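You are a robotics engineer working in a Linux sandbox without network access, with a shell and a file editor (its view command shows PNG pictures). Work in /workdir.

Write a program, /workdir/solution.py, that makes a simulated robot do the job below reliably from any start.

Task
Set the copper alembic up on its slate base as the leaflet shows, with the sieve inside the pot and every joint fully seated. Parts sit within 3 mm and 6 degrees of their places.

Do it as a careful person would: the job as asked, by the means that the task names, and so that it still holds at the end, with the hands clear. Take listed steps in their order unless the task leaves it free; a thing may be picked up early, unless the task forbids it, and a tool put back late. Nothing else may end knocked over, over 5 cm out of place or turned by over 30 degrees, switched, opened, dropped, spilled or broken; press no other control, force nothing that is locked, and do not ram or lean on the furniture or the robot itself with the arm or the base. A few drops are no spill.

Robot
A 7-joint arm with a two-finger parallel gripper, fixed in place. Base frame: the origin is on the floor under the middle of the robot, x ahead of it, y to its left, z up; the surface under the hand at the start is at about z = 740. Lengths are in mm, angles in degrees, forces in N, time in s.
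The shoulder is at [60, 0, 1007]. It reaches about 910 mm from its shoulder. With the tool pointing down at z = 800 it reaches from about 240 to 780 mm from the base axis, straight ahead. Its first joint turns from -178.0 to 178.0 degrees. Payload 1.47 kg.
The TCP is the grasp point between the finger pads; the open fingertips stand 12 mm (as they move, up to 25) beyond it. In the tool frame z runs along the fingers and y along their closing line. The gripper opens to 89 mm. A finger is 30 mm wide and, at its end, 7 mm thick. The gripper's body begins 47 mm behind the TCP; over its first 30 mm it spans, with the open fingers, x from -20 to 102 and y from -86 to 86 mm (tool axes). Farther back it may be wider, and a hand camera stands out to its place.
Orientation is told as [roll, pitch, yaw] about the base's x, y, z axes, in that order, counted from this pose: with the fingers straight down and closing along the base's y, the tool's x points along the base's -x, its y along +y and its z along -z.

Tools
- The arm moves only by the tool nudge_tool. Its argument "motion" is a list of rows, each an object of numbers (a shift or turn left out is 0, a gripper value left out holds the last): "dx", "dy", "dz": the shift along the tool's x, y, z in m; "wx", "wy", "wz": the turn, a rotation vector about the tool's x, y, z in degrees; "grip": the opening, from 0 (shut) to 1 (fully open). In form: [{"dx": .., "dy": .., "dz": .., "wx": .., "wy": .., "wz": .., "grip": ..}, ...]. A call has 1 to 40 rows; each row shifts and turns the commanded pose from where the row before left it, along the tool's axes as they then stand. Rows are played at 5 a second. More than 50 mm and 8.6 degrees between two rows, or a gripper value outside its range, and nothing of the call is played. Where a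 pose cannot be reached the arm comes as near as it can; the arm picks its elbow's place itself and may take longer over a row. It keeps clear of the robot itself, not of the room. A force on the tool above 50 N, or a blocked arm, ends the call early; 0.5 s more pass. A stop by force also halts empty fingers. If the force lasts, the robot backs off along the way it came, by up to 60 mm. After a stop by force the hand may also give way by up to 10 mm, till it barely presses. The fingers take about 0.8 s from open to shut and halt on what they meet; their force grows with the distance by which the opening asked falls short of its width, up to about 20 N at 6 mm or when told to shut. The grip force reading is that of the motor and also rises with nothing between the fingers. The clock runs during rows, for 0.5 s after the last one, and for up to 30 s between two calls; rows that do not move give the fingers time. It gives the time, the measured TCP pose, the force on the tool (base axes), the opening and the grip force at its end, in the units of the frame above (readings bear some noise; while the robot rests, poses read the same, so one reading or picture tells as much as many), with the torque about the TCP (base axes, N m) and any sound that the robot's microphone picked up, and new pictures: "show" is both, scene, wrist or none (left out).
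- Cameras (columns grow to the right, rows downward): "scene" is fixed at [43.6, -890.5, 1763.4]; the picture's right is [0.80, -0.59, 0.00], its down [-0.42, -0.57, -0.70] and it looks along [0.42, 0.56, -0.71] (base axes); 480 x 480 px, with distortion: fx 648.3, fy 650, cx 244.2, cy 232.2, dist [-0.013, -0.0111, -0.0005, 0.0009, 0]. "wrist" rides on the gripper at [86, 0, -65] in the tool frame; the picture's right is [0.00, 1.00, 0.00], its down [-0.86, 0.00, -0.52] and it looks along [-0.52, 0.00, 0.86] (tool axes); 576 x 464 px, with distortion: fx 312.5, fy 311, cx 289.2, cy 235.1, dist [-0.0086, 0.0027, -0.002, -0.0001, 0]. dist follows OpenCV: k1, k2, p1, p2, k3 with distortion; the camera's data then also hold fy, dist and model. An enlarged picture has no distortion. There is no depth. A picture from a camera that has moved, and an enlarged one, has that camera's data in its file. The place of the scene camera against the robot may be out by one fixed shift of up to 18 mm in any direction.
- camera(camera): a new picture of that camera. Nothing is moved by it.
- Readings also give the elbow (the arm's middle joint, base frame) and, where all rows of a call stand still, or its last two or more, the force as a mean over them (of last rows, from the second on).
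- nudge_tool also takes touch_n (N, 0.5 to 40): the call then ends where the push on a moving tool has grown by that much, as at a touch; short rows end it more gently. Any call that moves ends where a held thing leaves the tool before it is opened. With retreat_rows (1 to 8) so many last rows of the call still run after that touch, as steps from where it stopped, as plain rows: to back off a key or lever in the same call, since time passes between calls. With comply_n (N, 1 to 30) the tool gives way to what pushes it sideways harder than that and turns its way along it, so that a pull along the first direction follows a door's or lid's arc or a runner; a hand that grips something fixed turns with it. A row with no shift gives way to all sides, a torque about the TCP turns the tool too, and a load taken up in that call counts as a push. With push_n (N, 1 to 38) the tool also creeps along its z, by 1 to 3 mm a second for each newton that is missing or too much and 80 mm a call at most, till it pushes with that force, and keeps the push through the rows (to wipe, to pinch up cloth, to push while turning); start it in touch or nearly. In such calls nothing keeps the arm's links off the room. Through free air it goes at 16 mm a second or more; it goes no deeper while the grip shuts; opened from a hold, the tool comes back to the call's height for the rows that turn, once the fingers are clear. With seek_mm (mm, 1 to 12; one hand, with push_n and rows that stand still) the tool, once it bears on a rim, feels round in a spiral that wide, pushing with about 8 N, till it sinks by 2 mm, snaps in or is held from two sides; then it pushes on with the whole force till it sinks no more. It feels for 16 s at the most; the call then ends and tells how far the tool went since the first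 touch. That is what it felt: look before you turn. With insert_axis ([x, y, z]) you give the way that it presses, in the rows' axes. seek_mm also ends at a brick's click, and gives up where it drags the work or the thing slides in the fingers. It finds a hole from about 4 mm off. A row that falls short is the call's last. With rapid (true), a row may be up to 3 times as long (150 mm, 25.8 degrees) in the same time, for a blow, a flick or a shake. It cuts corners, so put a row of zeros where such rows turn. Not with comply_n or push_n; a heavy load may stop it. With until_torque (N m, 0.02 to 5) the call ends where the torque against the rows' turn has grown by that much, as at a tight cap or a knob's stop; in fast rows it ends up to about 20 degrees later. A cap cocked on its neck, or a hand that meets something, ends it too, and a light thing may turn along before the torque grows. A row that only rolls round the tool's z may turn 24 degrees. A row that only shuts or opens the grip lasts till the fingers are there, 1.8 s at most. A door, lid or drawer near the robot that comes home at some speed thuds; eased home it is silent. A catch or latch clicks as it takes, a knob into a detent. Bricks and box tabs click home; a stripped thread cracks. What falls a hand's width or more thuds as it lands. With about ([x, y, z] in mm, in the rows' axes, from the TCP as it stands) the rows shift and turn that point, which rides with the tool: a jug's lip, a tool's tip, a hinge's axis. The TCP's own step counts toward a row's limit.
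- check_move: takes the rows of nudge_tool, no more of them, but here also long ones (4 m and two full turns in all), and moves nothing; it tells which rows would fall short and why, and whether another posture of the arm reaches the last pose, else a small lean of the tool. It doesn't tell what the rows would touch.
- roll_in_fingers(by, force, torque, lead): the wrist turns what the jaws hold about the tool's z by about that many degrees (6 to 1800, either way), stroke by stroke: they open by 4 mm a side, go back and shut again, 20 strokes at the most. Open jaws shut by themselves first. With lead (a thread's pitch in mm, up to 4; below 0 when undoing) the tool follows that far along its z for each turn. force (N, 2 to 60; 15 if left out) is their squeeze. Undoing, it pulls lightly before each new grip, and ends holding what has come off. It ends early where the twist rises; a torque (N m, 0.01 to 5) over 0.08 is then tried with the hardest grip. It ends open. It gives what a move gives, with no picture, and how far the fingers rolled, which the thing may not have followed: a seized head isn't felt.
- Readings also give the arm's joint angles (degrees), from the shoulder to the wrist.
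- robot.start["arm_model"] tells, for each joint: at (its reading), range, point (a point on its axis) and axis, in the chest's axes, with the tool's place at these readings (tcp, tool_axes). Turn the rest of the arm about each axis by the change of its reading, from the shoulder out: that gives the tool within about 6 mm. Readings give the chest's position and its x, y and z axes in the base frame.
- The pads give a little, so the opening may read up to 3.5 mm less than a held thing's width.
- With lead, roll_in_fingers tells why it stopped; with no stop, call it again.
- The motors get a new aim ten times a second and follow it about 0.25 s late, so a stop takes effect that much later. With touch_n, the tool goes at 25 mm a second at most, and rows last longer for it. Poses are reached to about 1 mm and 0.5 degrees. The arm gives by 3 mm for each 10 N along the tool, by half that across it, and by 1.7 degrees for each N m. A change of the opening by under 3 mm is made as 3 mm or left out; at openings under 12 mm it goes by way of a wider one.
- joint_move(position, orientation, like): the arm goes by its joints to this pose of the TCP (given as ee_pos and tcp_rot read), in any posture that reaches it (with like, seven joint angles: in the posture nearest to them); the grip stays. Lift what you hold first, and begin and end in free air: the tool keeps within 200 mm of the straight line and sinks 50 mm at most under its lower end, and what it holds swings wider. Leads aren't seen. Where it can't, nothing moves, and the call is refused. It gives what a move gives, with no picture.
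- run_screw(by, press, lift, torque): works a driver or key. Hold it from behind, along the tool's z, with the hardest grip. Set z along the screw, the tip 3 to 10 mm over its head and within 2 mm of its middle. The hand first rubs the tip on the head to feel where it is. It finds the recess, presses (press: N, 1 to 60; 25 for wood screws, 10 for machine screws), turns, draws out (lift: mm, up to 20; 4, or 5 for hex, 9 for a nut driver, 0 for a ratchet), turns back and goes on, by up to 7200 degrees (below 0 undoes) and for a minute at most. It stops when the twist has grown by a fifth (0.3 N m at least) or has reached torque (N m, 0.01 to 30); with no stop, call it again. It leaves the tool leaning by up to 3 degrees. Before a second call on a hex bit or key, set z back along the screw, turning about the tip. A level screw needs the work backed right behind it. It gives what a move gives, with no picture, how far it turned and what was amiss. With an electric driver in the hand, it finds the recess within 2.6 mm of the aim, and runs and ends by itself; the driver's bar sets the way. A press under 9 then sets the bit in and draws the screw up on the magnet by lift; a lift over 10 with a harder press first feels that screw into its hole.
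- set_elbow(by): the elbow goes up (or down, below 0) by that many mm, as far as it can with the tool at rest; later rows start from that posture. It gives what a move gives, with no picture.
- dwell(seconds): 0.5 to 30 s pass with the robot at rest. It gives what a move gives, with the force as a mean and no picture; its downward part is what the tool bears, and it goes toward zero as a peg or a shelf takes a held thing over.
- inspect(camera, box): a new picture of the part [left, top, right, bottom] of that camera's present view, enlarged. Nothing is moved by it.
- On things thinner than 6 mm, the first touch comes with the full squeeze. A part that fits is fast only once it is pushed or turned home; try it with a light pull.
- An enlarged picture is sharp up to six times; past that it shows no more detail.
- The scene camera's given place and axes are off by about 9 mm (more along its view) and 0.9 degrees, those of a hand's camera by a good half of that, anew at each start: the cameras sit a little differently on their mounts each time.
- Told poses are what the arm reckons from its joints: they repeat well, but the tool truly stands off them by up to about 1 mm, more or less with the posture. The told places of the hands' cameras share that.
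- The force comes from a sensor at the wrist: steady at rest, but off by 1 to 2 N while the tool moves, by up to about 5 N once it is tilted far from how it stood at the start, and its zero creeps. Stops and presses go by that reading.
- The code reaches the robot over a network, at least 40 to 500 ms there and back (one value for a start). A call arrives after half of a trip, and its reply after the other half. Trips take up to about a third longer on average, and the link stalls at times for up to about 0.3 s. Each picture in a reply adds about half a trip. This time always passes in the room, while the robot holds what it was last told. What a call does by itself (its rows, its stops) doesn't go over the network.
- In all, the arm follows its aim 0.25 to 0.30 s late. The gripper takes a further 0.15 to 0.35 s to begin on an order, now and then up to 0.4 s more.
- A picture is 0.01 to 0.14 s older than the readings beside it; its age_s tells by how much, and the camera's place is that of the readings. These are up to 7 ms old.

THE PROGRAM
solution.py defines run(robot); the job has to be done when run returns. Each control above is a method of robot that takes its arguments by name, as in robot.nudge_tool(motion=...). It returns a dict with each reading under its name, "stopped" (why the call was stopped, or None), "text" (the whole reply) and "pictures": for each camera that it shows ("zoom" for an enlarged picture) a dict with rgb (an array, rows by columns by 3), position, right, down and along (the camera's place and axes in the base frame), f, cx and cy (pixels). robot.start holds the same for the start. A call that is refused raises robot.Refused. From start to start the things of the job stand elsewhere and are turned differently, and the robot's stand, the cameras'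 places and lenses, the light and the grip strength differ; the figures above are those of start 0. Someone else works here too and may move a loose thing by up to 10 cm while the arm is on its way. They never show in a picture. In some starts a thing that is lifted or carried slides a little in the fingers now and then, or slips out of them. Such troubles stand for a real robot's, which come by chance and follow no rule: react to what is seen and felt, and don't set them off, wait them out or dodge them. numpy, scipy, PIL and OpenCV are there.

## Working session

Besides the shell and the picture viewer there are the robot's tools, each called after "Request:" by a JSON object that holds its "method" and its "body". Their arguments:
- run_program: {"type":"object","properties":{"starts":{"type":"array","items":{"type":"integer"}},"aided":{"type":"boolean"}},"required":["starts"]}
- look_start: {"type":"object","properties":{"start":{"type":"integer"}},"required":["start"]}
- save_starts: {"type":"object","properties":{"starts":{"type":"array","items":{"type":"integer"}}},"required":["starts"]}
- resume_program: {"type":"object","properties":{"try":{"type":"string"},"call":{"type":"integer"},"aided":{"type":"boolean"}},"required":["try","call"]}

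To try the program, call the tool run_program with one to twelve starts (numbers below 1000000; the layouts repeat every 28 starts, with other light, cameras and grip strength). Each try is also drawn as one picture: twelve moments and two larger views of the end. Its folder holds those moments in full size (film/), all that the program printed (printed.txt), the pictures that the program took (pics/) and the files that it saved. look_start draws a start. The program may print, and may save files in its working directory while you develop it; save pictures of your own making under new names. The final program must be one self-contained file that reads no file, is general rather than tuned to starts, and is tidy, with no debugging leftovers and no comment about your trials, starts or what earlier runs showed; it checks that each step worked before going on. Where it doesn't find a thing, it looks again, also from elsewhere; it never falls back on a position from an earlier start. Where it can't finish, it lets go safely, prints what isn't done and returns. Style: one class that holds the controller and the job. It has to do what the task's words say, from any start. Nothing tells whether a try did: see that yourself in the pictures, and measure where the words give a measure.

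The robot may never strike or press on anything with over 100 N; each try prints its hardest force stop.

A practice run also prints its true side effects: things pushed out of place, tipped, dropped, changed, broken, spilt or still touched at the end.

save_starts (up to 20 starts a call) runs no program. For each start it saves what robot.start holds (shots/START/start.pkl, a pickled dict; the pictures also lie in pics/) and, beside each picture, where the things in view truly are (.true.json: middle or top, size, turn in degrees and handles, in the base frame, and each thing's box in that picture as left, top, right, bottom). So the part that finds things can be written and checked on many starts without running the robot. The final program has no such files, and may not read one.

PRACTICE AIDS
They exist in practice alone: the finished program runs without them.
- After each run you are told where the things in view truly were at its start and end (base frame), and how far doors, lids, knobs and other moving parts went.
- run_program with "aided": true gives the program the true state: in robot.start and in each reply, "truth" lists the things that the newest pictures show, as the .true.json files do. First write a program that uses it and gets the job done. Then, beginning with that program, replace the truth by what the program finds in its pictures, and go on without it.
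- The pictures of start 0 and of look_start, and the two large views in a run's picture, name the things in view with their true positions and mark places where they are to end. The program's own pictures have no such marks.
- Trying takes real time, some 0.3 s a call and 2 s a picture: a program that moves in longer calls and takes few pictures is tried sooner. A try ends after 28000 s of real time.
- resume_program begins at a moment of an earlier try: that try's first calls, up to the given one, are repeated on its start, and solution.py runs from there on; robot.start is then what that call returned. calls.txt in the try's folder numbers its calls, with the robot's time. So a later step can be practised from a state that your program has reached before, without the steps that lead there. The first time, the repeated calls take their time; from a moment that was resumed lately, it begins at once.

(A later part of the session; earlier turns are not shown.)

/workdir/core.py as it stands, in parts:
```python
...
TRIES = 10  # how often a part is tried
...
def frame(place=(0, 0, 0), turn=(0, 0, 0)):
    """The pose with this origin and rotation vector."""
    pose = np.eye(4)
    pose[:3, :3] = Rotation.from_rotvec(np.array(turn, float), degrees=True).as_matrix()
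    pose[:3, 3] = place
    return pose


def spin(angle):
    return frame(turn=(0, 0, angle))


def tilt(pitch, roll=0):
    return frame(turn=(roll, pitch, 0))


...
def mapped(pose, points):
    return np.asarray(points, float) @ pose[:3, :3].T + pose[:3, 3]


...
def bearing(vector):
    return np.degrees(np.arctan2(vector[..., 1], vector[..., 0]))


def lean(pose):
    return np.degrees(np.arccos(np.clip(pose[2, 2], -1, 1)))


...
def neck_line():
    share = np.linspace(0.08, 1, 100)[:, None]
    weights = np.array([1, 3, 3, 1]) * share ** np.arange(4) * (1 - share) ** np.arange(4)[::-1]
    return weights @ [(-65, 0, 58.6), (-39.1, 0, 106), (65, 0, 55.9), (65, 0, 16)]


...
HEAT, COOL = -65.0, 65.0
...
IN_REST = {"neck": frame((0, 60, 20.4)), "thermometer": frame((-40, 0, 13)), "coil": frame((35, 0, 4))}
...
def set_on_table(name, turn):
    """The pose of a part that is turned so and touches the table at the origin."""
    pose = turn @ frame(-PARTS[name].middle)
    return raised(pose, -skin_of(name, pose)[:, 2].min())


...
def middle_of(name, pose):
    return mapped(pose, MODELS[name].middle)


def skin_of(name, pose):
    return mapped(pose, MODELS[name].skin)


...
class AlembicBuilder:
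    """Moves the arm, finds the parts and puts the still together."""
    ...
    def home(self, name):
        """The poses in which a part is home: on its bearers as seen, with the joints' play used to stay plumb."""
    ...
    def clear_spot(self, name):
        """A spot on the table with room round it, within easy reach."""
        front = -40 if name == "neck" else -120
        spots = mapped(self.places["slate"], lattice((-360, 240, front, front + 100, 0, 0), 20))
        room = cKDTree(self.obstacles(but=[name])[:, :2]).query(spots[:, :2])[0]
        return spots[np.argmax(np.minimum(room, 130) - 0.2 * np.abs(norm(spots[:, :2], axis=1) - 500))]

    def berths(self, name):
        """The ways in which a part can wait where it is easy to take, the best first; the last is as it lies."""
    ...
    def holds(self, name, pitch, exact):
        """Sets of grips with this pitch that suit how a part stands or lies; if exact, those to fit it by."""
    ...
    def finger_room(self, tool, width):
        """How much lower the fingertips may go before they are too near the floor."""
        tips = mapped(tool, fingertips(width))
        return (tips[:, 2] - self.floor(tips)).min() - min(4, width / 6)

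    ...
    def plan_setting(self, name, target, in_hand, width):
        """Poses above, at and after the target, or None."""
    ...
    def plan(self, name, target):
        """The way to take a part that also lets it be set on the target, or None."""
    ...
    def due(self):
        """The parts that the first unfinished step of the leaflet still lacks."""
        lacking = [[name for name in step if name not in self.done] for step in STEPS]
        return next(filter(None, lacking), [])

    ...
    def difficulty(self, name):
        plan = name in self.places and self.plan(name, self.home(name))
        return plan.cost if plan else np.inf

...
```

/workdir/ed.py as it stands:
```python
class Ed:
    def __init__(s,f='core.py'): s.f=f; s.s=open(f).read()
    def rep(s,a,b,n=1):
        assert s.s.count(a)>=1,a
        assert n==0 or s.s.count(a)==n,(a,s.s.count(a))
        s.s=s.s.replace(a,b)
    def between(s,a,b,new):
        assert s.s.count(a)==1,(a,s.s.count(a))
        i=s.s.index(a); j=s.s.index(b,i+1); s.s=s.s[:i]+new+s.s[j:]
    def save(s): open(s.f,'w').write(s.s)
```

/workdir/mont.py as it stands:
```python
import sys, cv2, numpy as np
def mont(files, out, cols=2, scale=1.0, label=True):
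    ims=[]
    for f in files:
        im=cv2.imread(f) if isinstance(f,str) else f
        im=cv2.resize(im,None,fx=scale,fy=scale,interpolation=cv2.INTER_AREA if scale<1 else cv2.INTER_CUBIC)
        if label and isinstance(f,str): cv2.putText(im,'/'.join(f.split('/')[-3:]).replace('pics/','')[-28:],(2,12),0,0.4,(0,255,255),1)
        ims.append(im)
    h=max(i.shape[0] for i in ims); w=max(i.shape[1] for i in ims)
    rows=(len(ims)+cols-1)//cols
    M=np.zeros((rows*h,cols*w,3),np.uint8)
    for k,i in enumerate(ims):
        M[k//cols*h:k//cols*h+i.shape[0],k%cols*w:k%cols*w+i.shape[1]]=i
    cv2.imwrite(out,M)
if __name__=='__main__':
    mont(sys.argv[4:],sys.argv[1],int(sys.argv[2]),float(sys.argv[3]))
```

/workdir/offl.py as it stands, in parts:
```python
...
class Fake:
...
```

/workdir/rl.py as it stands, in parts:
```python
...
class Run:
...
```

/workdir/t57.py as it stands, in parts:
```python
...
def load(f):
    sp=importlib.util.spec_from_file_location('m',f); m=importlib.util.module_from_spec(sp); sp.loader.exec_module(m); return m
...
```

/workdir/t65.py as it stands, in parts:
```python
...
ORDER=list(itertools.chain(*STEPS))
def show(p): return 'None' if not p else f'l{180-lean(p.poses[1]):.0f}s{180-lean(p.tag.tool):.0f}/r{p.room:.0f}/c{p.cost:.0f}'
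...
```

View /workdir/runs/030_start88/film.png

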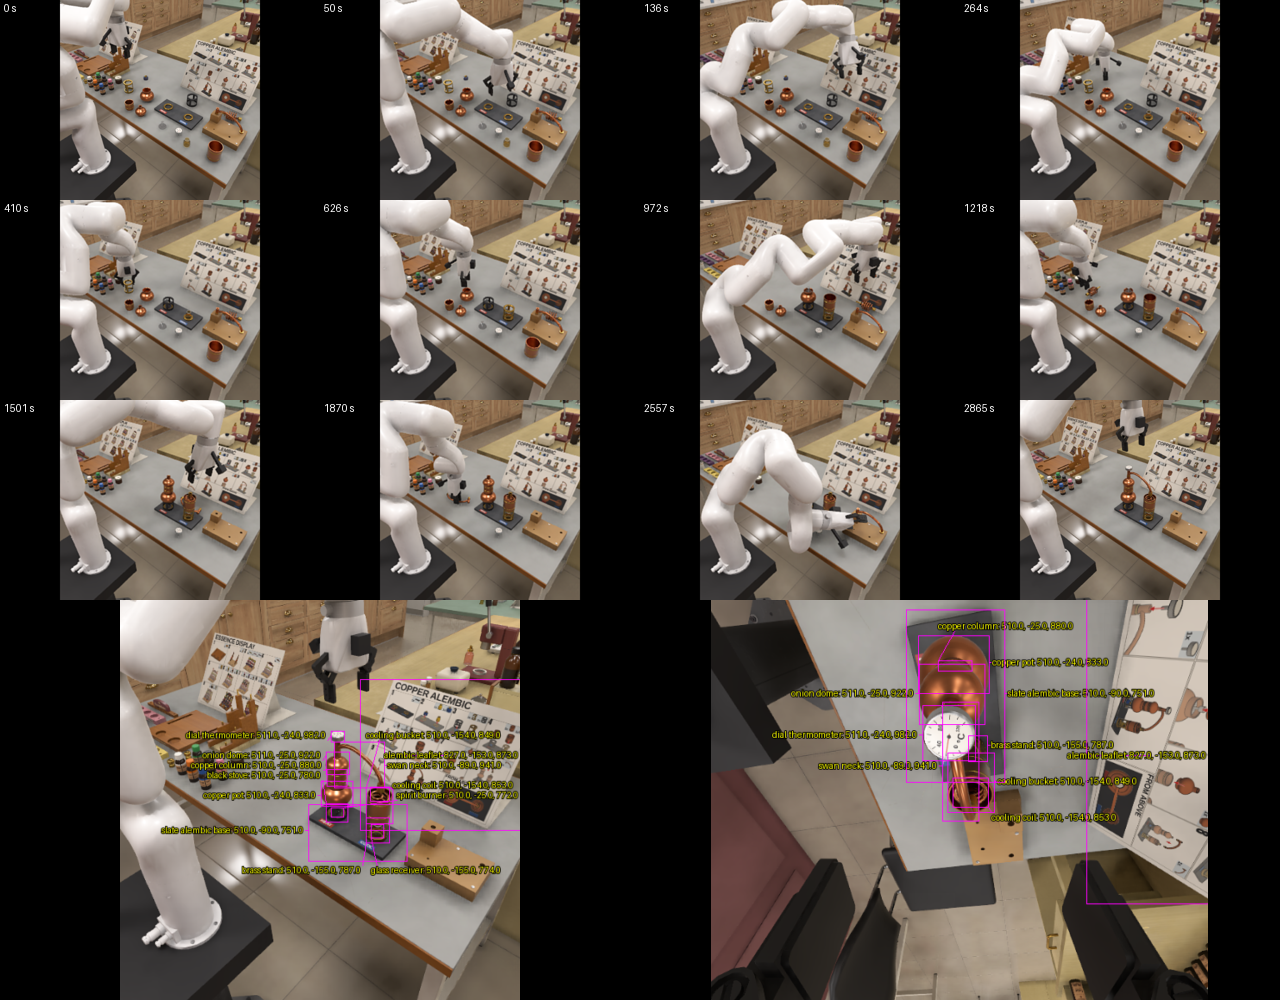

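```bash
cd /workdir && cat t58.py; cat rl.py; ls t6*.py | xargs -n1 head -3
```

```text
import sys,time
from t45 import *
for a in sys.argv[1:]:
    d,n=a.split(':'); r,b=load(d,n); sl=inv(b.places['slate']); t=time.time()
    out=[show(b.plan(n,b.home(n)))]+[show(b.plan(n,t)) for t in b.berths(n)]
    b.clutter=np.zeros((1,3)); out2=[show(b.plan(n,t)) for t in b.berths(n)]
    print(a,np.round(middle_of(n,sl@b.places[n])),round(lean(b.places[n])),out,'| no clutter',out2,f'{time.time()-t:.0f}s',flush=True)
import glob,pickle,cv2,numpy as np
import core
from core import *
from offl import Fake,NAMES,pose_of,NECK_IN_REST
from mont import mont
class Run:
    def __init__(s,d):
        s.d=d; D=pickle.load(open(d+'/log.pkl','rb')); s.L=D['log']; s.b=AlembicBuilder(Fake(D['start'])); s.b.skew=D['skew']; s.end=D['places']
        s.files=sorted(glob.glob(d+'/pics/*_zoom.png'),key=lambda f:int(f.split('/')[-1].split('_')[0])); s.b.table=s.end['slate'][2,3]
        if len(s.files)==len(s.L)+1: s.files=s.files[1:]
        if len(s.files)!=len(s.L): print('count mismatch',d,len(s.files),len(s.L))
    def view(s,i):
        l=s.L[i]; b=s.b; rgb=cv2.imread(s.files[i])[...,::-1].copy(); T=l['told']
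        pic=dict(rgb=rgb,position=T[:3,3],right=T[:3,0],down=T[:3,1],along=T[:3,2],f=l['focal'],cx=l['centre'][0],cy=l['centre'][1])
        class R:
            def inspect(q,**k): return {'pictures':{'zoom':pic}}
        b.robot=R(); b.tool=l['tool']; b.opening=l['opening']; b.held=l['held']; b.in_hand=l['in_hand']; b.places=dict(l['places'])
        v=b.snap(); v.rgb=rgb; v.index=i; v.l=l; v.run=s; return v
    def survey(s): return [s.view(i) for i,l in enumerate(s.L[:24]) if l['stack'] and l['stack'][0][0]=='survey']
    def use(s,v): s.b.places=dict(v.l['places']); return s.b
def sightings(r,name,extra=True):
    """(view index, pose, kind)"""
    out=[]
    for i,l in enumerate(r.L):
        top=l['stack'][-1] if l['stack'] else ('','')
        t=l['truth'].get(name)
        if top==('sharpen',name): p=l['places'][name]; kind='look'
        elif top[0]=='still_held' and l['held']==name: p=l['tool']@l['in_hand']; kind='hand'
        elif top[0]=='extra' and extra and t and name in l['places']: p=l['places'][name]; kind='extra'
        else: continue
        if t and name in PARTS:
            d=np.array(t['centre'])-mapped(p,(0,0,PARTS[name].height/2))
            if norm(d)>12 and kind!='extra': continue
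            if abs(d[2])>2.5 and kind!='hand': p=frame(d)@p
        out.append((i,p,kind))
    return out
def crop(b,v,name,p,size=420,dots=True,pts=None):
    cam=v.told@b.skew; w=pixels(v,mapped(inv(cam),mapped(p,MODELS[name].skin if pts is None else pts)))
    H,W=v.rgb.shape[:2]; lo=np.clip(w.min(0)-8,0,[W,H]); hi=np.clip(w.max(0)+8,0,[W,H]); k=size/max((hi-lo).max(),40); o=(lo+hi)/2-size/2/k
    im=cv2.warpAffine(v.rgb[...,::-1],np.array([[k,0,-o[0]*k],[0,k,-o[1]*k]]),(size,size),flags=cv2.INTER_CUBIC)
    if im.mean()<110 or name=='stove': im=(255*(im/255.)**0.7).astype(np.uint8)
    if dots:
        _,e,_,_=b.edges_in(name,p,v)
        for x in e: cv2.circle(im,tuple(np.round((x-o)*k*8).astype(int)),7,(0,255,0),-1,cv2.LINE_AA,3)
    cv2.putText(im,f'{v.run.d[-7:]} {v.index}',(2,12),0,0.4,(255,0,0)); return im
def refit(r,name,i,p,kind):
    v=r.view(i); b=r.use(v); t=1.5*(name=='neck' or lean(p)>20)
    p2,u=b.fit(name,p,[v],(1.5,1.5,0.7,0.3,0.3,t),about=frame(mapped(p,MODELS[name].middle)),reach=3)
    return v,p2,u
if __name__=='__main__':
    import sys
    name=sys.argv[1]; ims=[]
    for a in sys.argv[2:]:
        d,idx=a.split(':'); r=Run('runs/'+d); S=sightings(r,name)
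        if not idx: print(d,[(i,k) for i,p,k in S]); continue
        for i,p,k in S:
            if str(i) in idx.split(','):
                v,p2,u=refit(r,name,i,p,k); ims.append(crop(r.b,v,name,p2))
    if ims: mont(ims,'tmp/m.png',3)
from ov import *
from scipy.optimize import minimize
D=[]
import glob,pickle,collections,cv2,numpy as np
from core import *
from offl import *
import sys
from rl import *
r=Run('runs/027_start31'); V=r.survey(); b=r.b; b.places=dict(r.end); tc=commonest_colour(V[:4]); sl=r.end['slate']
import sys
from rl import *
ims=[]
import sys,time
from t45 import *
d,n=sys.argv[1].split(':'); r,b=load(d,n); sl=inv(b.places['slate']); b.clutter=np.zeros((1,3))
import sys,time
from t45 import *
d,n=sys.argv[1].split(':'); r,b=load(d,n); sl=inv(b.places['slate']); b.clutter=np.zeros((1,3))
"""neck on the rest's edge: can it be put there, and taken home from there"""
import sys,time
from rl import *
import sys
from t65 import *
for d in sys.argv[1:]:
"""neck hung in the rest by one spigot, swung round"""
import sys,time
from t65 import *
"""replays the first search"""
import sys,time
from rl import *
```

```bash
cd /workdir && cat t45.py t65.py t67.py
```

```text
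"""why is there no plan: per pitch, best taking plan"""
import sys,time
from rl import *
def load(d,n,k=-1):
    r=Run('runs/'+d); b=r.b; b.held=None
    D=pickle.load(open('runs/'+d+'/log.pkl','rb')); b.clutter=D['clutter']
    ls=[l for l in r.L if n in l['places'] and not l['held']]
    l=ls[k]; b.places=dict(l['places']); b.done=list(l['done'])
    if k==-1: b.places=dict(D['places']) if n in D['places'] else b.places
    b.angles=b.postures([l['tool']])[0][0]
    return r,b
def show(p): return 'None' if not p else f'lean{180-lean(p.poses[1]):.0f} r{p.room:.0f} c{p.cost:.0f}'
if __name__=='__main__':
  for a in sys.argv[1:]:
    d,n=a.split(':'); r,b=load(d,n); sl=inv(b.places['slate'])
    print('==',a,np.round(middle_of(n,sl@b.places[n])),np.round((sl@b.places[n])[:3,:3].T,1).tolist(),'clutter',len(b.clutter),'clear',np.round(mapped(sl,b.clear_spot(n))),'robot',np.round(sl[:3,3]))
    free=Record(poses=[0,0])
    for pitch in PITCHES:
        out=[]
        for g in PARTS[n].grips:
            H=b.holds(n,g,pitch); p=b.plan_taking(n,H,free)
            if p: out.append((g,len(H),show(p),[show(b.plan_setting(n,t,inv(p.tag.tool),p.tag.width)) for t in b.berths(n)]))
        if out: print(pitch,out)
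"""neck on the rest's edge: can it be put there, and taken home from there"""
import sys,time
from rl import *
ORDER=list(itertools.chain(*STEPS))
def show(p): return 'None' if not p else f'l{180-lean(p.poses[1]):.0f}s{180-lean(p.tag.tool):.0f}/r{p.room:.0f}/c{p.cost:.0f}'
def ledge(side,over,ch=17):
    p=set_on_table('neck',spin(90-90*side)@tilt(0,96*side)@tilt(-ch))
    y=mapped(p,neck_line())[:,1]
    return frame((5,-25-over-y.min(),30))@p, y.argmin(), y.min()
if __name__=='__main__':
  for ch in (10,17,22):
    p,i,m=ledge(1,8,ch); L=mapped(p,neck_line()); S=skin_of('neck',p)
    print(ch,'apex',i,round(m,1),'bounds',np.round(S.min(0)),np.round(S.max(0)),'tube mean y',L[:,1].mean().round(1),'ends',np.round(mapped(p,[(-65,0,62),(65,0,10)]),0).tolist())
  for d in sys.argv[1:]:
    r=Run('runs/'+d); b=r.b; b.held=None; n='neck'
    first=[l for l in r.L if l['stack'] and l['stack'][0][0] in('install','take')][0]['places']
    b.places=dict(first); b.done=[]
    for m in ORDER[:ORDER.index(n)]: b.places[m]=b.home(m).poses[0]; b.done.append(m)
    sl=first['slate']; out=[]; t=time.time()
    for side in (1,-1):
        seat=b.places['rest']@ledge(side,8)[0]; b.places[n]=seat
        out.append(f'side{side} home '+show(b.plan(n,b.home(n))))
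        T=Record(poses=[seat,seat],on=[],below=['rest'],depth=10,joint=10,exact=False)
        for yaw in (0,180):
            b.places[n]=frame(b.clear_spot(n))@spin(bearing(sl[:3,0])+yaw)@set_on_table(n,tilt(0,96*side)@tilt(-17)); out.append(show(b.plan(n,T)))
    print(d[4:],np.round(sl[:2,3]),round(bearing(sl[:3,0])),' '.join(out),f'{time.time()-t:.0f}s',flush=True)
"""neck hung in the rest by one spigot, swung round"""
import sys,time
from t65 import *
for d in sys.argv[1:]:
    r=Run('runs/'+d); b=r.b; b.held=None; n='neck'
    first=[l for l in r.L if l['stack'] and l['stack'][0][0] in('install','take')][0]['places']
    b.places=dict(first); b.done=[]
    for m in ORDER[:ORDER.index(n)]: b.places[m]=b.home(m).poses[0]; b.done.append(m)
    sl=first['slate']; out=[]; t=time.time()
    b.places[n]=frame(b.clear_spot(n))@spin(bearing(sl[:3,0]))@set_on_table(n,tilt(0,96)@tilt(-17))
    flat=b.places[n]
    for a in (-70,-90,-110,-130,130,160):
        seat=b.places['rest']@IN_REST[n]@frame((HEAT,0,0),(0,0,a))@frame((-HEAT,0,0))
        T=Record(poses=[seat,seat],on=[],below=[],depth=20,joint=30,exact=True); b.places[n]=flat
        best=None
        for pitch in (0,):
            for g in b.holds(n,pitch,True)[0]:
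                if lean(flat@g.tool)>160 and abs(g.tool[0,3])<30:
                    p=b.plan_setting(n,T,inv(g.tool),10)
                    if p and (best is None or p.cost<best.cost): best=p
        b.places[n]=seat
        out.append(f'{a}:'+(f'r{best.room:.0f}c{best.cost:.0f}' if best else '-')+('+' if b.plan(n,b.home(n)) else '!'))
    print(d[4:],np.round(sl[:2,3]),round(bearing(sl[:3,0])),' '.join(out),f'{time.time()-t:.0f}s',flush=True)
```

```bash
cd /workdir && cat > t69.py <<'E'
"""flat neck at the clear spot: which headings allow home / rest / swung"""
import sys,time
from t65 import *
def sh(p): return '  -  ' if not p else f'{p.room:2.0f}/{p.cost:<3.0f}'[:6]
for d in sys.argv[1:]:
    r=Run('runs/'+d); b=r.b; b.held=None; n='neck'
    first=[l for l in r.L if l['stack'] and l['stack'][0][0] in('install','take')][0]['places']
    b.places=dict(first); b.done=[]
    for m in ORDER[:ORDER.index(n)]: b.places[m]=b.home(m).poses[0]; b.done.append(m)
    sl=first['slate']; t=time.time()
    spot=frame(b.clear_spot(n))@spin(bearing(-sl[:3,1]))
    print(d,'slate',np.round(sl[:2,3]),round(bearing(sl[:3,0])),'spot',np.round(spot[:2,3]),'rest',np.round(first['rest'][:2,3]))
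    for side in (-1,1):
      rows=[[],[],[]]
      for yaw in range(0,360,30):
        b.places[n]=spot@set_on_table(n,spin(yaw)@tilt(0,97*side))
        B=list(b.berths(n))
        for k,T in enumerate([b.home(n),B[0],B[1]]): rows[k].append(f'{sh(b.plan(n,T)):6s}')
      for k,row in enumerate(rows): print(' side',side,['home ','rest ','swung'][k],' '.join(row),f'{time.time()-t:.0f}s',flush=True)
E
export OMP_NUM_THREADS=1
(timeout 550 python3 t69.py 028_start88 028_start85 028_start86 > tmp/a.txt 2>&1 &) ; timeout 550 python3 t69.py 028_start91 028_start89 028_start93 > tmp/b.txt 2>&1; sleep 5; cat tmp/a.txt tmp/b.txt
```

```text
028_start88 slate [510. -89.] -90 spot [470. 171.] rest [ 505. -339.]
 side -1 home    -    27/64    -      -      -      -      -      -    30/68  27/72    -      -    70s
 side -1 rest   4/167 10/113 10/113 10/112 10/111 15/134 15/134   -      -    16/133 17/117  4/169 70s
 side -1 swung   -      -      -      -      -      -      -      -      -      -      -      -    70s
 side 1 home    -      -      -      -      -      -      -      -      -      -      -      -    127s
 side 1 rest    -      -      -      -      -      -      -      -      -      -      -      -    127s
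 side 1 swung 11/107 11/107 12/106 12/102 12/103 12/112 11/107 11/108 12/105 11/105 11/105 11/106 127s
028_start85 slate [530. 332.] -45 spot [318. 487.] rest [704. 152.]
 side -1 home  25/59  30/46  30/43  26/42  25/59  25/57  25/79  18/101 30/51  30/46  25/61  25/72  53s
 side -1 rest   6/144 10/113 10/120  6/142 10/112 10/112 10/111 10/110 17/105 10/124 16/122  4/166 53s
 side -1 swung   -      -      -      -      -      -      -      -      -      -      -      -    53s
 side 1 home    -      -      -      -      -      -      -      -      -      -      -      -    98s
 side 1 rest    -      -      -      -      -      -      -      -      -      -      -      -    98s
 side 1 swung 11/103 11/103 12/99  12/98  12/103 12/112 11/106 11/108 10/111 11/106 11/109 12/105 98s
028_start86 slate [424. 368.] -45 spot [212. 523.] rest [598. 188.]
 side -1 home  27/58  25/58  25/58  25/58  25/58  25/59  25/59  29/55  29/58  19/71  25/61  26/59  61s
 side -1 rest   3/194  6/140  6/140  6/139  7/137 16/125 16/125  6/137 17/104 14/119  5/182   -    61s
 side -1 swung   -      -      -      -      -      -      -      -      -      -      -      -    61s
028_start91 slate [388. 403.] -45 spot [176. 558.] rest [562. 222.]
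 side -1 home  24/56  25/54  26/52  25/53  25/54  25/54  24/52  29/58  29/55  17/102 25/56  26/56  59s
 side -1 rest   3/191   -     6/138  6/138  6/137  7/133 15/132  6/137 17/104 15/120 14/127  9/163 59s
 side -1 swung   -      -      -      -      -      -      -      -      -      -      -      -    59s
 side 1 home    -      -      -      -      -      -      -      -      -      -      -      -    110s
 side 1 rest    -      -      -      -      -      -      -      -      -      -      -      -    110s
 side 1 swung 12/104 11/103 11/103 11/102 11/101 15/124 12/106 11/106 10/109 11/103 10/107 10/107 110s
028_start89 slate [530. 333.] -45 spot [318. 489.] rest [704. 153.]
 side -1 home  25/59  30/46  30/43  26/43  25/59  25/57  25/78  18/101 30/51  19/71  25/61  25/72  54s
 side -1 rest   4/164 10/114 10/122   -    10/112 10/112 10/111 10/110 17/105 10/124 16/122  4/166 54s
 side -1 swung   -      -      -      -      -      -      -      -      -      -      -      -    54s
 side 1 home    -      -      -      -      -      -      -      -      -      -      -      -    98s
 side 1 rest    -      -      -      -      -      -      -      -      -      -      -      -    98s
 side 1 swung 11/104 11/103 11/103 11/103 12/106 12/112 11/107 11/109 10/111 11/106 10/109 12/104 98s
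028_start93 slate [353. 368.] -45 spot [140. 523.] rest [527. 188.]
 side -1 home   7/131  5/128   -     6/149  7/131  7/131   -      -    17/103 17/99  23/83    -    66s
 side -1 rest   3/190  3/171 10/150  6/137  6/137 16/125 14/122 15/133  6/139 15/127  5/183   -    66s
 side -1 swung   -      -      -      -      -      -      -      -      -      -      -      -    66s
 side 1 home    -      -      -      -      -      -      -      -      -      -      -      -    119s
 side 1 rest    -      -      -      -      -      -      -      -      -      -      -      -    119s
 side 1 swung 11/105 11/105 12/101 12/99  11/101 16/120 12/108 11/106 10/109 11/104 11/104 11/104 119s
```

```bash
cd /workdir && cat > t70.py <<'E'
import sys,time
from t65 import *
D=pickle.load(open('runs/030_start88/log.pkl','rb')); L=D['log']
b=AlembicBuilder(Fake(D['start'])); b.skew=D['skew']; n='neck'
l=L[66]; b.places=dict(l['places']); b.done=list(l['done']); b.table=740
p=b.places[n]; print(np.round(p,2)); print('front up?',p[2,:3].round(2),'flat berth',set_on_table(n,tilt(0,-90))[2,:3].round(2))
print('clutter',len(D['clutter']),np.round(D['clutter'][1:].min(0)),np.round(D['clutter'][1:].max(0)))
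print({k:np.round(v[:3,3]).tolist() for k,v in b.places.items() if k not in b.done})
for cl in (D['clutter'],np.zeros((1,3))):
    b.clutter=cl; B=list(b.berths(n)); print([show(b.plan(n,T)) for T in [b.home(n)]+B[:3]], np.round(b.clear_spot(n)))
b.clutter=D['clutter']
m=middle_of(n,p)*(1,1,0)
for yaw in range(0,360,30):
    b.places[n]=frame(m)@spin(yaw)@frame(-m)@p; B=list(b.berths(n)); print(yaw,[show(b.plan(n,T)) for T in [b.home(n)]+B[:2]],flush=True)
E
OMP_NUM_THREADS=1 python3 t70.py
```

```text
[[-5.1000e-01  1.4000e-01 -8.5000e-01  5.0481e+02]
 [ 8.6000e-01  3.0000e-02 -5.1000e-01  1.9341e+02]
 [-5.0000e-02 -9.9000e-01 -1.4000e-01  7.5517e+02]
 [ 0.0000e+00  0.0000e+00  0.0000e+00  1.0000e+00]]
front up? [-0.05 -0.99 -0.14] flat berth [ 0. -1.  0.]
clutter 1942 [352. 349. 767.] [682. 481. 863.]
{'slate': [510.0, -89.0, 740.0], 'leaflet': [729.0, -149.0, 740.0], 'rest': [505.0, -339.0, 740.0], 'thermometer': [395.0, -178.0, 740.0], 'jar': [515.0, 400.0, 740.0], 'neck': [505.0, 193.0, 755.0]}
['None', 'None', 'None', 'l0s98/r32/c3'] [470. 171. 740.]
['None', 'None', 'None', 'l0s98/r32/c3'] [470. 171. 740.]
0 ['None', 'None', 'None']
30 ['None', 'None', 'None']
60 ['l48s79/r2/c197', 'None', 'None']
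90 ['l49s102/r20/c70', 'None', 'None']
120 ['None', 'l50s70/r4/c193', 'None']
150 ['None', 'l50s70/r4/c192', 'None']
180 ['None', 'l50s70/r4/c192', 'None']
210 ['None', 'l50s70/r4/c192', 'None']
240 ['None', 'l50s70/r4/c191', 'None']
270 ['None', 'None', 'None']
300 ['l49s102/r20/c79', 'None', 'None']
330 ['None', 'None', 'None']
```

```bash
cd /workdir && cp core.py tmp/core_v10.py && cat > e10.py <<'E'
from ed import Ed
e=Ed()
e.rep('''        if name == "thermometer" and "rest" in self.places:
            yield Record(''','''        spot = frame(self.clear_spot(name)) @ spin(bearing(-self.places["slate"][:3, 1]))
        if name == "thermometer" and "rest" in self.places:
            yield Record(''')
e.rep('''            ways = [[set_on_table(name, roll @ tilt(0, -90)) for roll in rolls]]
''','''            flat = [set_on_table(name, roll @ NECK_FLAT) for roll in rolls]
            ways = [sorted(flat, key=lambda pose: self.difficulty(name, spot @ pose))[:3], flat]
''')
e.rep('''        spot = frame(self.clear_spot(name)) @ spin(bearing(-self.places["slate"][:3, 1]))
        for poses in ways:''','''        for poses in ways:''')
e.rep('''LARGE = ("slate", "rest", "leaflet")
''','''NECK_FLAT = tilt(0, -98) @ spin(3)  # how the neck lies on its collars and its bend, the front side up
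LARGE = ("slate", "rest", "leaflet")
''')
e.rep('''    def difficulty(self, name):
        plan = name in self.places and self.plan(name, self.home(name))
        return plan.cost if plan else np.inf

''','')
e.rep('''    def hemmed_in(self):''','''    def difficulty(self, name, pose):
        """The cost of taking a part home from this pose."""
        now, self.places = self.places, {**self.places, name: pose}
        plan = pose is not None and self.plan(name, self.home(name))
        self.places = now
        return plan.cost if plan else np.inf

    def hemmed_in(self):''')
e.rep('''            name = min((name for name in self.due() if tries[name] < TRIES), key=self.difficulty, default=None)
''','''            name = min((name for name in self.due() if tries[name] < TRIES), default=None,
                       key=lambda name: self.difficulty(name, self.places.get(name)))
''')
e.rep("# in the rest, or hung in it by one end and swung round; else flat, its front side up","# in the rest, or hung in it by one end and swung round; else flat, handily if may be")
e.save()
E
python3 e10.py && cat > t71.py <<'E'
import sys,time
from t65 import *
for d in sys.argv[1:]:
    r=Run('runs/'+d); b=r.b; b.held=None; n='neck'
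    first=[l for l in r.L if l['stack'] and l['stack'][0][0] in('install','take')][0]['places']
    b.places=dict(first); b.done=[]; b.clutter=pickle.load(open(r.d+'/log.pkl','rb'))['clutter']
    for m in ORDER[:ORDER.index(n)]: b.places[m]=b.home(m).poses[0]; b.done.append(m)
    sl=first['slate']; t=time.time()
    spot=frame(b.clear_spot(n))@spin(bearing(-sl[:3,1]))
    c=[b.difficulty(n,spot@set_on_table(n,spin(y)@NECK_FLAT)) for y in range(0,360,15)]
    out=[]
    for y in (0,120,240):
        b.places[n]=spot@set_on_table(n,spin(y)@tilt(0,98)@spin(-3)); g=b.berths(n); next(g); out.append(show(b.plan(n,next(g))))
    print(d[4:],np.round(sl[:2,3]),round(bearing(sl[:3,0])),' '.join('-' if x>1e5 else f'{x:.0f}' for x in c),'| swung',out,f'{time.time()-t:.0f}s',flush=True)
E
export OMP_NUM_THREADS=1
(timeout 560 python3 t71.py 026_start10{0,1,2,3,4,5} 027_start{28,29,30} > tmp/a.txt 2>&1 &) ; timeout 560 python3 t71.py 026_start1{06,07,08,09,10,11} 027_start{31,32,33} > tmp/b.txt 2>&1; sleep 8; cat tmp/a.txt tmp/b.txt
```

```text
Traceback (most recent call last):
  File "/workdir/t71.py", line 4, in <module>
    r=Run('runs/'+d); b=r.b; b.held=None; n='neck'
  File "/workdir/rl.py", line 8, in __init__
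    s.d=d; D=pickle.load(open(d+'/log.pkl','rb')); s.L=D['log']; s.b=AlembicBuilder(Fake(D['start'])); s.b.skew=D['skew']; s.end=D['places']
                         ~~~~^^^^^^^^^^^^^^^^^^^
FileNotFoundError: [Errno 2] No such file or directory: 'runs/026_start100/log.pkl'
Traceback (most recent call last):
  File "/workdir/t71.py", line 4, in <module>
    r=Run('runs/'+d); b=r.b; b.held=None; n='neck'
  File "/workdir/rl.py", line 8, in __init__
    s.d=d; D=pickle.load(open(d+'/log.pkl','rb')); s.L=D['log']; s.b=AlembicBuilder(Fake(D['start'])); s.b.skew=D['skew']; s.end=D['places']
                         ~~~~^^^^^^^^^^^^^^^^^^^
FileNotFoundError: [Errno 2] No such file or directory: 'runs/026_start106/log.pkl'
```

```bash
cd /workdir && export OMP_NUM_THREADS=1
(timeout 560 python3 t71.py 028_start{84,85,86,87,88,89} 027_start{28,29,30} > tmp/a.txt 2>&1 &) ; timeout 560 python3 t71.py 028_start{90,91,92,93,94,95} 027_start{31,32,33} > tmp/b.txt 2>&1; sleep 8; cat tmp/a.txt tmp/b.txt
```

```text
start84 [ 610. -189.] -90 50 57 39 40 37 37 37 38 40 73 59 46 59 46 48 45 42 37 85 84 84 84 111 110 | swung ['None', 'None', 'None'] 41s
start85 [530. 332.] -45 57 57 57 57 57 57 57 57 56 56 53 55 53 51 52 53 54 71 61 60 59 58 58 59 | swung ['None', 'None', 'None'] 41s
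start86 [424. 368.] -45 58 63 58 57 57 57 57 57 58 58 58 58 58 56 56 58 59 104 68 61 60 59 58 59 | swung ['None', 'None', 'None'] 42s
start87 [424. 368.] -45 59 64 59 58 58 58 58 58 59 59 59 59 59 57 57 58 59 105 69 62 61 60 59 60 | swung ['None', 'None', 'None'] 43s
start88 [510. -89.] -90 191 - 73 92 - - - - - - - - - - - 84 82 81 - - - - - - | swung ['None', 'None', 'None'] 39s
start89 [530. 333.] -45 57 57 57 57 57 57 57 57 57 56 54 55 53 52 53 53 54 71 61 60 59 58 58 59 | swung ['None', 'None', 'None'] 38s
start28 [ 609. -190.] -90 48 56 36 36 33 33 33 32 34 80 66 42 65 64 50 47 44 39 86 85 84 84 111 110 | swung ['None', 'None', 'None'] 40s
start29 [531. 333.] -45 57 57 57 57 57 57 57 57 57 56 54 55 53 52 53 53 54 69 65 60 59 58 58 59 | swung ['None', 'None', 'None'] 45s
start30 [424. 367.] -45 58 64 58 58 58 58 58 58 58 58 59 59 59 57 57 58 59 104 69 62 61 60 59 60 | swung ['None', 'None', 'None'] 49s
start90 [495. 297.] -45 65 48 65 65 65 65 65 65 65 65 65 65 65 68 84 62 84 77 73 67 66 66 65 66 | swung ['None', 'None', 'None'] 42s
start91 [388. 403.] -45 54 57 52 52 52 51 51 51 52 52 52 52 52 52 70 52 52 59 63 56 54 54 53 54 | swung ['None', 'l49s75/r5/c175', 'None'] 42s
start92 [424. 367.] -45 57 62 57 56 56 56 56 56 57 57 57 57 57 56 56 58 59 104 67 60 59 58 57 58 | swung ['None', 'None', 'None'] 42s
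start93 [353. 368.] -45 126 106 106 96 104 106 110 106 106 97 106 106 106 105 104 96 103 104 84 83 81 80 107 104 | swung ['None', 'l49s75/r5/c177', 'None'] 42s
start94 [495. 367.] -45 54 54 54 54 54 54 54 54 54 54 53 52 55 51 50 51 61 93 62 57 56 55 55 56 | swung ['None', 'None', 'None'] 40s
start95 [495. 227.] -45 191 49 49 48 48 47 80 81 81 81 124 127 134 85 61 66 59 57 113 112 111 112 - - | swung ['None', 'None', 'None'] 39s
start31 [425. 368.] -45 58 63 58 58 58 58 58 58 58 58 58 58 58 57 56 57 59 104 69 61 60 60 59 60 | swung ['None', 'None', 'None'] 45s
start32 [510. -90.] -90 191 - 74 92 - - - - - - - - - - - 84 83 81 - - - - - - | swung ['None', 'None', 'None'] 46s
start33 [529. 332.] -45 55 55 55 55 55 55 55 55 55 54 51 53 51 50 50 53 52 69 63 58 57 56 56 57 | swung ['None', 'None', 'None'] 47s
```

```bash
cd /workdir && cat > t72.py <<'E'
import sys,time
from t65 import *
for d in sys.argv[1:]:
    r=Run('runs/'+d); b=r.b; b.held=None; n='neck'
    first=[l for l in r.L if l['stack'] and l['stack'][0][0] in('install','take')][0]['places']
    b.places=dict(first); b.done=[]; C=pickle.load(open(r.d+'/log.pkl','rb'))['clutter']
    for m in ORDER[:ORDER.index(n)]: b.places[m]=b.home(m).poses[0]; b.done.append(m)
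    sl=first['slate']; t=time.time()
    spot=frame(b.clear_spot(n))@spin(bearing(-sl[:3,1]))
    for cl in (C,np.zeros((1,3))):
      b.clutter=cl
      for att in (tilt(0,97),tilt(0,98),tilt(0,98)@spin(-3)):
        b.places[n]=spot@set_on_table(n,att); g=b.berths(n); next(g); T=next(g)
        print(len(cl),att[2,:3].round(2),show(b.plan(n,T)),np.round(skin_of(n,b.places[n])[:,2].min(),1),np.round(mapped(b.places[n],neck_line()[30:71:8])[:,2]-740,1))
        G=b.holds(n,0,True)[0]; free=Record(poses=[0,0]); out=[]
        for g in G:
            if lean(b.places[n]@g.tool)>140:
                p=b.plan_setting(n,T,inv(g.tool),10)
                if p: out.append(f'x{g.tool[0,3]:.0f} l{180-lean(b.places[n]@g.tool):.0f} s{180-lean(g.tool):.0f} r{p.room:.0f} f{b.finger_room(b.places[n]@g.tool,10):.1f}')
        print('   ',out)
E
OMP_NUM_THREADS=1 python3 t72.py 028_start85
```

```text
2052 [ 0.    0.99 -0.12] l31s72/r11/c103 740.0 [ 7.8  8.1  8.7  9.4 10.3 11.2]
    ['x-15 l15 s82 r11 f-1.1', 'x-14 l30 s67 r26 f-5.0', 'x-14 l30 s67 r26 f-5.0', 'x-15 l15 s82 r11 f-1.1', 'x-2 l15 s82 r9 f-1.0', 'x-0 l30 s68 r29 f-4.9', 'x-0 l30 s68 r29 f-4.9', 'x-2 l15 s82 r9 f-1.0', 'x12 l15 s82 r8 f-0.6', 'x13 l30 s68 r28 f-4.5', 'x13 l30 s68 r28 f-4.5', 'x12 l15 s82 r8 f-0.6', 'x25 l15 s82 r9 f-0.0', 'x27 l30 s69 r29 f-4.0', 'x27 l30 s69 r29 f-4.0', 'x25 l15 s82 r9 f-0.0', 'x37 l15 s82 r10 f0.3', 'x39 l30 s70 r31 f-3.2', 'x39 l30 s70 r31 f-3.2', 'x37 l15 s82 r10 f0.3', 'x50 l30 s72 r14 f-2.4', 'x50 l30 s72 r31 f-2.4', 'x48 l16 s83 r11 f0.3']
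2052 [ 0.    0.99 -0.14] l31s72/r10/c112 740.0 [ 7.9  8.3  8.9  9.7 10.7 11.9]
    ['x-15 l15 s83 r10 f-1.0', 'x-14 l30 s68 r25 f-4.9', 'x-14 l30 s68 r25 f-4.9', 'x-15 l15 s83 r10 f-1.0', 'x-2 l15 s83 r8 f-0.9', 'x-1 l30 s69 r27 f-4.8', 'x-1 l30 s69 r27 f-4.8', 'x-2 l15 s83 r8 f-0.9', 'x12 l15 s83 r7 f-0.5', 'x13 l30 s69 r27 f-4.4', 'x13 l30 s69 r27 f-4.4', 'x12 l15 s83 r7 f-0.5', 'x25 l15 s83 r7 f0.2', 'x27 l30 s70 r28 f-3.7', 'x27 l30 s70 r28 f-3.7', 'x25 l15 s83 r7 f0.2', 'x37 l16 s83 r8 f0.3', 'x39 l30 s71 r29 f-2.9', 'x39 l30 s71 r29 f-2.9', 'x37 l16 s83 r8 f0.3', 'x50 l30 s72 r12 f-2.0', 'x50 l30 s72 r30 f-2.0', 'x48 l16 s83 r10 f0.3']
2052 [-0.05  0.99 -0.14] None 740.0 [5.3 5.  5.  5.1 5.5 6.1]
    ['x-15 l15 s83 r9 f-3.8', 'x-15 l30 s69 r24 f-7.7', 'x-15 l30 s69 r24 f-7.7', 'x-15 l15 s83 r9 f-3.8', 'x-2 l15 s84 r7 f-3.8', 'x-1 l30 s69 r26 f-7.7', 'x-1 l30 s69 r26 f-7.7', 'x-2 l15 s84 r7 f-3.8', 'x11 l15 s84 r6 f-3.7', 'x13 l30 s70 r25 f-7.6', 'x13 l30 s70 r25 f-7.6', 'x11 l15 s84 r6 f-3.7', 'x24 l15 s84 r5 f-3.8', 'x26 l30 s71 r26 f-7.7', 'x26 l30 s71 r26 f-7.7', 'x24 l15 s84 r5 f-3.8', 'x36 l15 s84 r6 f-3.6', 'x38 l30 s72 r27 f-7.5', 'x38 l30 s72 r27 f-7.5', 'x36 l15 s84 r6 f-3.6', 'x49 l30 s74 r9 f-7.2', 'x49 l30 s74 r28 f-7.2', 'x47 l15 s85 r8 f-3.3']
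1 [ 0.    0.99 -0.12] l31s72/r11/c103 740.0 [ 7.8  8.1  8.7  9.4 10.3 11.2]
    ['x-15 l15 s82 r11 f-1.1', 'x-14 l30 s67 r26 f-5.0', 'x-14 l30 s67 r26 f-5.0', 'x-15 l15 s82 r11 f-1.1', 'x-2 l15 s82 r9 f-1.0', 'x-0 l30 s68 r29 f-4.9', 'x-0 l30 s68 r29 f-4.9', 'x-2 l15 s82 r9 f-1.0', 'x12 l15 s82 r8 f-0.6', 'x13 l30 s68 r28 f-4.5', 'x13 l30 s68 r28 f-4.5', 'x12 l15 s82 r8 f-0.6', 'x25 l15 s82 r9 f-0.0', 'x27 l30 s69 r29 f-4.0', 'x27 l30 s69 r29 f-4.0', 'x25 l15 s82 r9 f-0.0', 'x37 l15 s82 r10 f0.3', 'x39 l30 s70 r31 f-3.2', 'x39 l30 s70 r31 f-3.2', 'x37 l15 s82 r10 f0.3', 'x50 l30 s72 r14 f-2.4', 'x50 l30 s72 r31 f-2.4', 'x48 l16 s83 r11 f0.3']
1 [ 0.    0.99 -0.14] l31s72/r10/c112 740.0 [ 7.9  8.3  8.9  9.7 10.7 11.9]
    ['x-15 l15 s83 r10 f-1.0', 'x-14 l30 s68 r25 f-4.9', 'x-14 l30 s68 r25 f-4.9', 'x-15 l15 s83 r10 f-1.0', 'x-2 l15 s83 r8 f-0.9', 'x-1 l30 s69 r27 f-4.8', 'x-1 l30 s69 r27 f-4.8', 'x-2 l15 s83 r8 f-0.9', 'x12 l15 s83 r7 f-0.5', 'x13 l30 s69 r27 f-4.4', 'x13 l30 s69 r27 f-4.4', 'x12 l15 s83 r7 f-0.5', 'x25 l15 s83 r7 f0.2', 'x27 l30 s70 r28 f-3.7', 'x27 l30 s70 r28 f-3.7', 'x25 l15 s83 r7 f0.2', 'x37 l16 s83 r8 f0.3', 'x39 l30 s71 r29 f-2.9', 'x39 l30 s71 r29 f-2.9', 'x37 l16 s83 r8 f0.3', 'x50 l30 s72 r12 f-2.0', 'x50 l30 s72 r30 f-2.0', 'x48 l16 s83 r10 f0.3']
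1 [-0.05  0.99 -0.14] None 740.0 [5.3 5.  5.  5.1 5.5 6.1]
    ['x-15 l15 s83 r9 f-3.8', 'x-15 l30 s69 r24 f-7.7', 'x-15 l30 s69 r24 f-7.7', 'x-15 l15 s83 r9 f-3.8', 'x-2 l15 s84 r7 f-3.8', 'x-1 l30 s69 r26 f-7.7', 'x-1 l30 s69 r26 f-7.7', 'x-2 l15 s84 r7 f-3.8', 'x11 l15 s84 r6 f-3.7', 'x13 l30 s70 r25 f-7.6', 'x13 l30 s70 r25 f-7.6', 'x11 l15 s84 r6 f-3.7', 'x24 l15 s84 r5 f-3.8', 'x26 l30 s71 r26 f-7.7', 'x26 l30 s71 r26 f-7.7', 'x24 l15 s84 r5 f-3.8', 'x36 l15 s84 r6 f-3.6', 'x38 l30 s72 r27 f-7.5', 'x38 l30 s72 r27 f-7.5', 'x36 l15 s84 r6 f-3.6', 'x49 l30 s74 r9 f-7.2', 'x49 l30 s74 r28 f-7.2', 'x47 l15 s85 r8 f-3.3']
```

```bash
cd /workdir && for d in runs/027_* runs/028_*; do if grep -q "DROP neck" $d/dbg.txt; then echo "== $d $(cat $d/printed.txt | tail -1 | cut -c1-80)"; sed -n '/DROP neck/,$p' $d/dbg.txt | grep -E "found neck|< plan neck w|< put neck|< take neck False|> set_aside neck" | sed -E 's/ q\[.*//; s/ +/ /g; s/ call.*//; s/ w[0-9.]+$//; s/ at \[.*, ([0-9.]+)\]/ z\1/; s/[<>] //; s/neck //' | head -24 | tr '\n' ';' | cut -c1-600; echo; fi; done
```

```text
== runs/027_start28 Not set up: neck, thermometer
 take False; found e21 lean136/97 z807.9 NOTE wrong; plan w10 lean45 set92 r21 c95; take False; found e19 lean137/97 z803.7 NOTE wrong;

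== runs/027_start29 The alembic is set up.
 take False; found e1 lean31/31 z791.2 ; plan w10 lean20 set52 r13 c40; put True;

== runs/027_start30 Not set up: neck, thermometer
 take False; found e1 lean98/97 z749.1 ; set_aside neck; found e1 lean97/97 z749.0 ; set_aside neck; found e1 lean98/97 z749.1 ; set_aside neck; found e1 lean97/97 z749.0 ; set_aside neck; found e1 lean97/97 z749.0 ; set_aside neck; found e1 lean97/97 z749.0 ; set_aside neck; found e1 lean97/97 z748.8 ; set_aside neck; found e1 lean98/97 z749.2 ;

== runs/027_start31 Not set up: neck, thermometer
 take False; found e1 lean98/97 z749.0 ; set_aside neck; found e1 lean97/97 z749.1 ; set_aside neck; found e1 lean98/97 z749.1 ; set_aside neck; found e1 lean97/97 z749.1 ; set_aside neck; found e1 lean97/97 z749.0 ; set_aside neck; found e1 lean97/97 z749.0 ; set_aside neck; found e1 lean98/97 z749.2 ; set_aside neck; found e1 lean97/97 z749.2 ;

== runs/027_start32 Not set up: dome, neck, thermometer
 take False; found e0 lean98/97 z749.3 ; plan w10 lean38 set76 r17 c100; put False; put False; put False; put False; put False; put False; put False; found e1 lean98/97 z749.1 ; plan w10 lean38 set76 r18 c109; put False; found e1 lean116/115 z759.0 ;

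== runs/027_start33 The alembic is set up.
 take False; found e2 lean43/42 z796.2 ; plan w10 lean10 set52 r22 c22; put True;

== runs/027_start34 Not set up: neck, thermometer
 take False; found e0 lean98/97 z749.4 ; set_aside neck; plan w10 lean10 set96 r3 c64; set_aside neck; plan w10 lean10 set96 r3 c68; found e0 lean98/97 z749.3 ; set_aside neck; plan w10 lean10 set96 r3 c76; found e3 lean110/97 z760.4 ; set_aside neck; set_aside neck; plan w10 lean0 set110 r2 c68; set_aside neck; plan w10 lean0 set110 r2 c73; set_aside neck; plan w10 lean0 set110 r3 c83;

== runs/027_start35 Not set up: neck, thermometer
 take False; found e0 lean97/97 z749.0 ; set_aside neck; plan w10 lean35 set87 r19 c40; put False; found e1 lean97/97 z748.8 ; plan w10 lean12 set92 r26 c49; put False;

== runs/027_start36 Not set up: thermometer
 take False; found e1 lean73/73 z752.0 ; plan w10 lean20 set65 r19 c75; put True;

== runs/028_start85 The alembic is set up.
 take False; found e1 lean44/43 z787.5 ; plan w10 lean21 set64 r23 c21; put True;

== runs/028_start87 The alembic is set up.
 take False; found e1 lean37/37 z776.5 ; plan w10 lean2 set39 r30 c18; put True;

== runs/028_start88 The alembic is set up.
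 take False; found e2 lean98/97 z749.1 ; set_aside neck; plan w17 lean4 set102 r21 c25; put False; found e1 lean97/97 z749.1 ; set_aside neck; plan w10 lean1 set97 r32 c3; put True; set_aside neck; plan w10 lean48 set61 r8 c182; put False; found e1 lean6/6 z810.3 ; plan w10 lean8 set12 r59 c18; put True;

== runs/028_start89 The alembic is set up.
 take False; found e1 lean98/97 z749.1 ; set_aside neck; plan w10 lean1 set97 r8 c43; put True; plan w10 lean24 set84 r18 c72; put True;

== runs/028_start91 Not set up: neck, thermometer
 take False; found e1 lean81/80 z772.5 ; set_aside neck; plan w10 lean39 set101 r9 c92; put False; found e1 lean97/97 z748.9 ; set_aside neck; plan w10 lean34 set91 r24 c43; put False;
```

```bash
cd /workdir && cat > t73.py <<'E'
"""wrong side up, true attitude: plans to the swung berth for all swings"""
import sys,time
from t65 import *
for d in sys.argv[1:]:
    r=Run('runs/'+d); b=r.b; b.held=None; n='neck'
    first=[l for l in r.L if l['stack'] and l['stack'][0][0] in('install','take')][0]['places']
    b.places=dict(first); b.done=[]; b.clutter=pickle.load(open(r.d+'/log.pkl','rb'))['clutter']
    for m in ORDER[:ORDER.index(n)]: b.places[m]=b.home(m).poses[0]; b.done.append(m)
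    sl=first['slate']; t=time.time()
    spot=frame(b.clear_spot(n))@spin(bearing(-sl[:3,1]))
    flat=spot@set_on_table(n,tilt(0,98)@spin(-3)); out=[]
    for a in range(-160,181,20):
        b.places[n]=flat
        seat=b.places['rest']@IN_REST[n]@frame((HEAT,0,0),(0,0,a))@frame((-HEAT,0,0))
        T=Record(poses=[seat],on=[],below=[],depth=20,joint=10,exact=True); best=None
        for pitch in (0,24,-24,48,-48):
            for g in b.holds(n,pitch,True)[0]:
                if b.finger_room(flat@g.tool,10)>0:
                    p=b.plan_setting(n,T,inv(g.tool),10)
                    if p and (best is None or p.cost<best.cost): best=p; best.g=g; best.pitch=pitch
        b.places[n]=seat
        if best: out.append(f'{a}:r{best.room:.0f}x{best.g.tool[0,3]:.0f}p{best.pitch}'+('+' if b.plan(n,b.home(n)) else '!'))
    print(d[4:],np.round(sl[:2,3]),round(bearing(sl[:3,0])),np.round(mapped(inv(sl),first['rest'][:3,3])[:2]),' '.join(out),f'{time.time()-t:.0f}s',flush=True)
E
export OMP_NUM_THREADS=1
(timeout 560 python3 t73.py 028_start{84,85,86,88} > tmp/a.txt 2>&1 &) ; timeout 560 python3 t73.py 028_start{90,91,93,95} > tmp/b.txt 2>&1; sleep 8; cat tmp/a.txt tmp/b.txt
```

```text
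start84 [ 610. -189.] -90 [250.  -5.] 160:r2x-10p48+ 180:r6x3p48+ 41s
start85 [530. 332.] -45 [250.  -5.] 160:r2x-10p-48+ 180:r6x3p-48+ 42s
start86 [424. 368.] -45 [250.  -4.] -160:r6x3p-48+ -140:r5x28p-48+ 40:r6x38p48+ 160:r2x-10p-48+ 180:r6x3p-48+ 44s
start88 [510. -89.] -90 [250.  -5.] -160:r6x3p-48+ -140:r5x28p-48+ 40:r11x28p48+ 160:r2x-10p-48+ 180:r6x3p-48+ 45s
start90 [495. 297.] -45 [251.  -4.] -160:r6x3p-48+ -140:r2x38p-48+ 160:r2x-10p-48+ 180:r6x3p-48+ 43s
start91 [388. 403.] -45 [251.  -5.] -160:r6x3p-48+ -140:r5x28p-48+ -120:r4x38p-48+ 40:r6x38p48+ 160:r2x-10p-48+ 180:r6x3p-48+ 46s
start93 [353. 368.] -45 [251.  -4.] -160:r6x3p-48+ -140:r5x28p-48+ -120:r4x28p-48+ 160:r2x-10p-48+ 180:r6x3p-48+ 45s
start95 [495. 227.] -45 [251.  -5.] 40:r15x38p48+ 160:r2x-10p-48+ 180:r6x3p-48+ 44s
```

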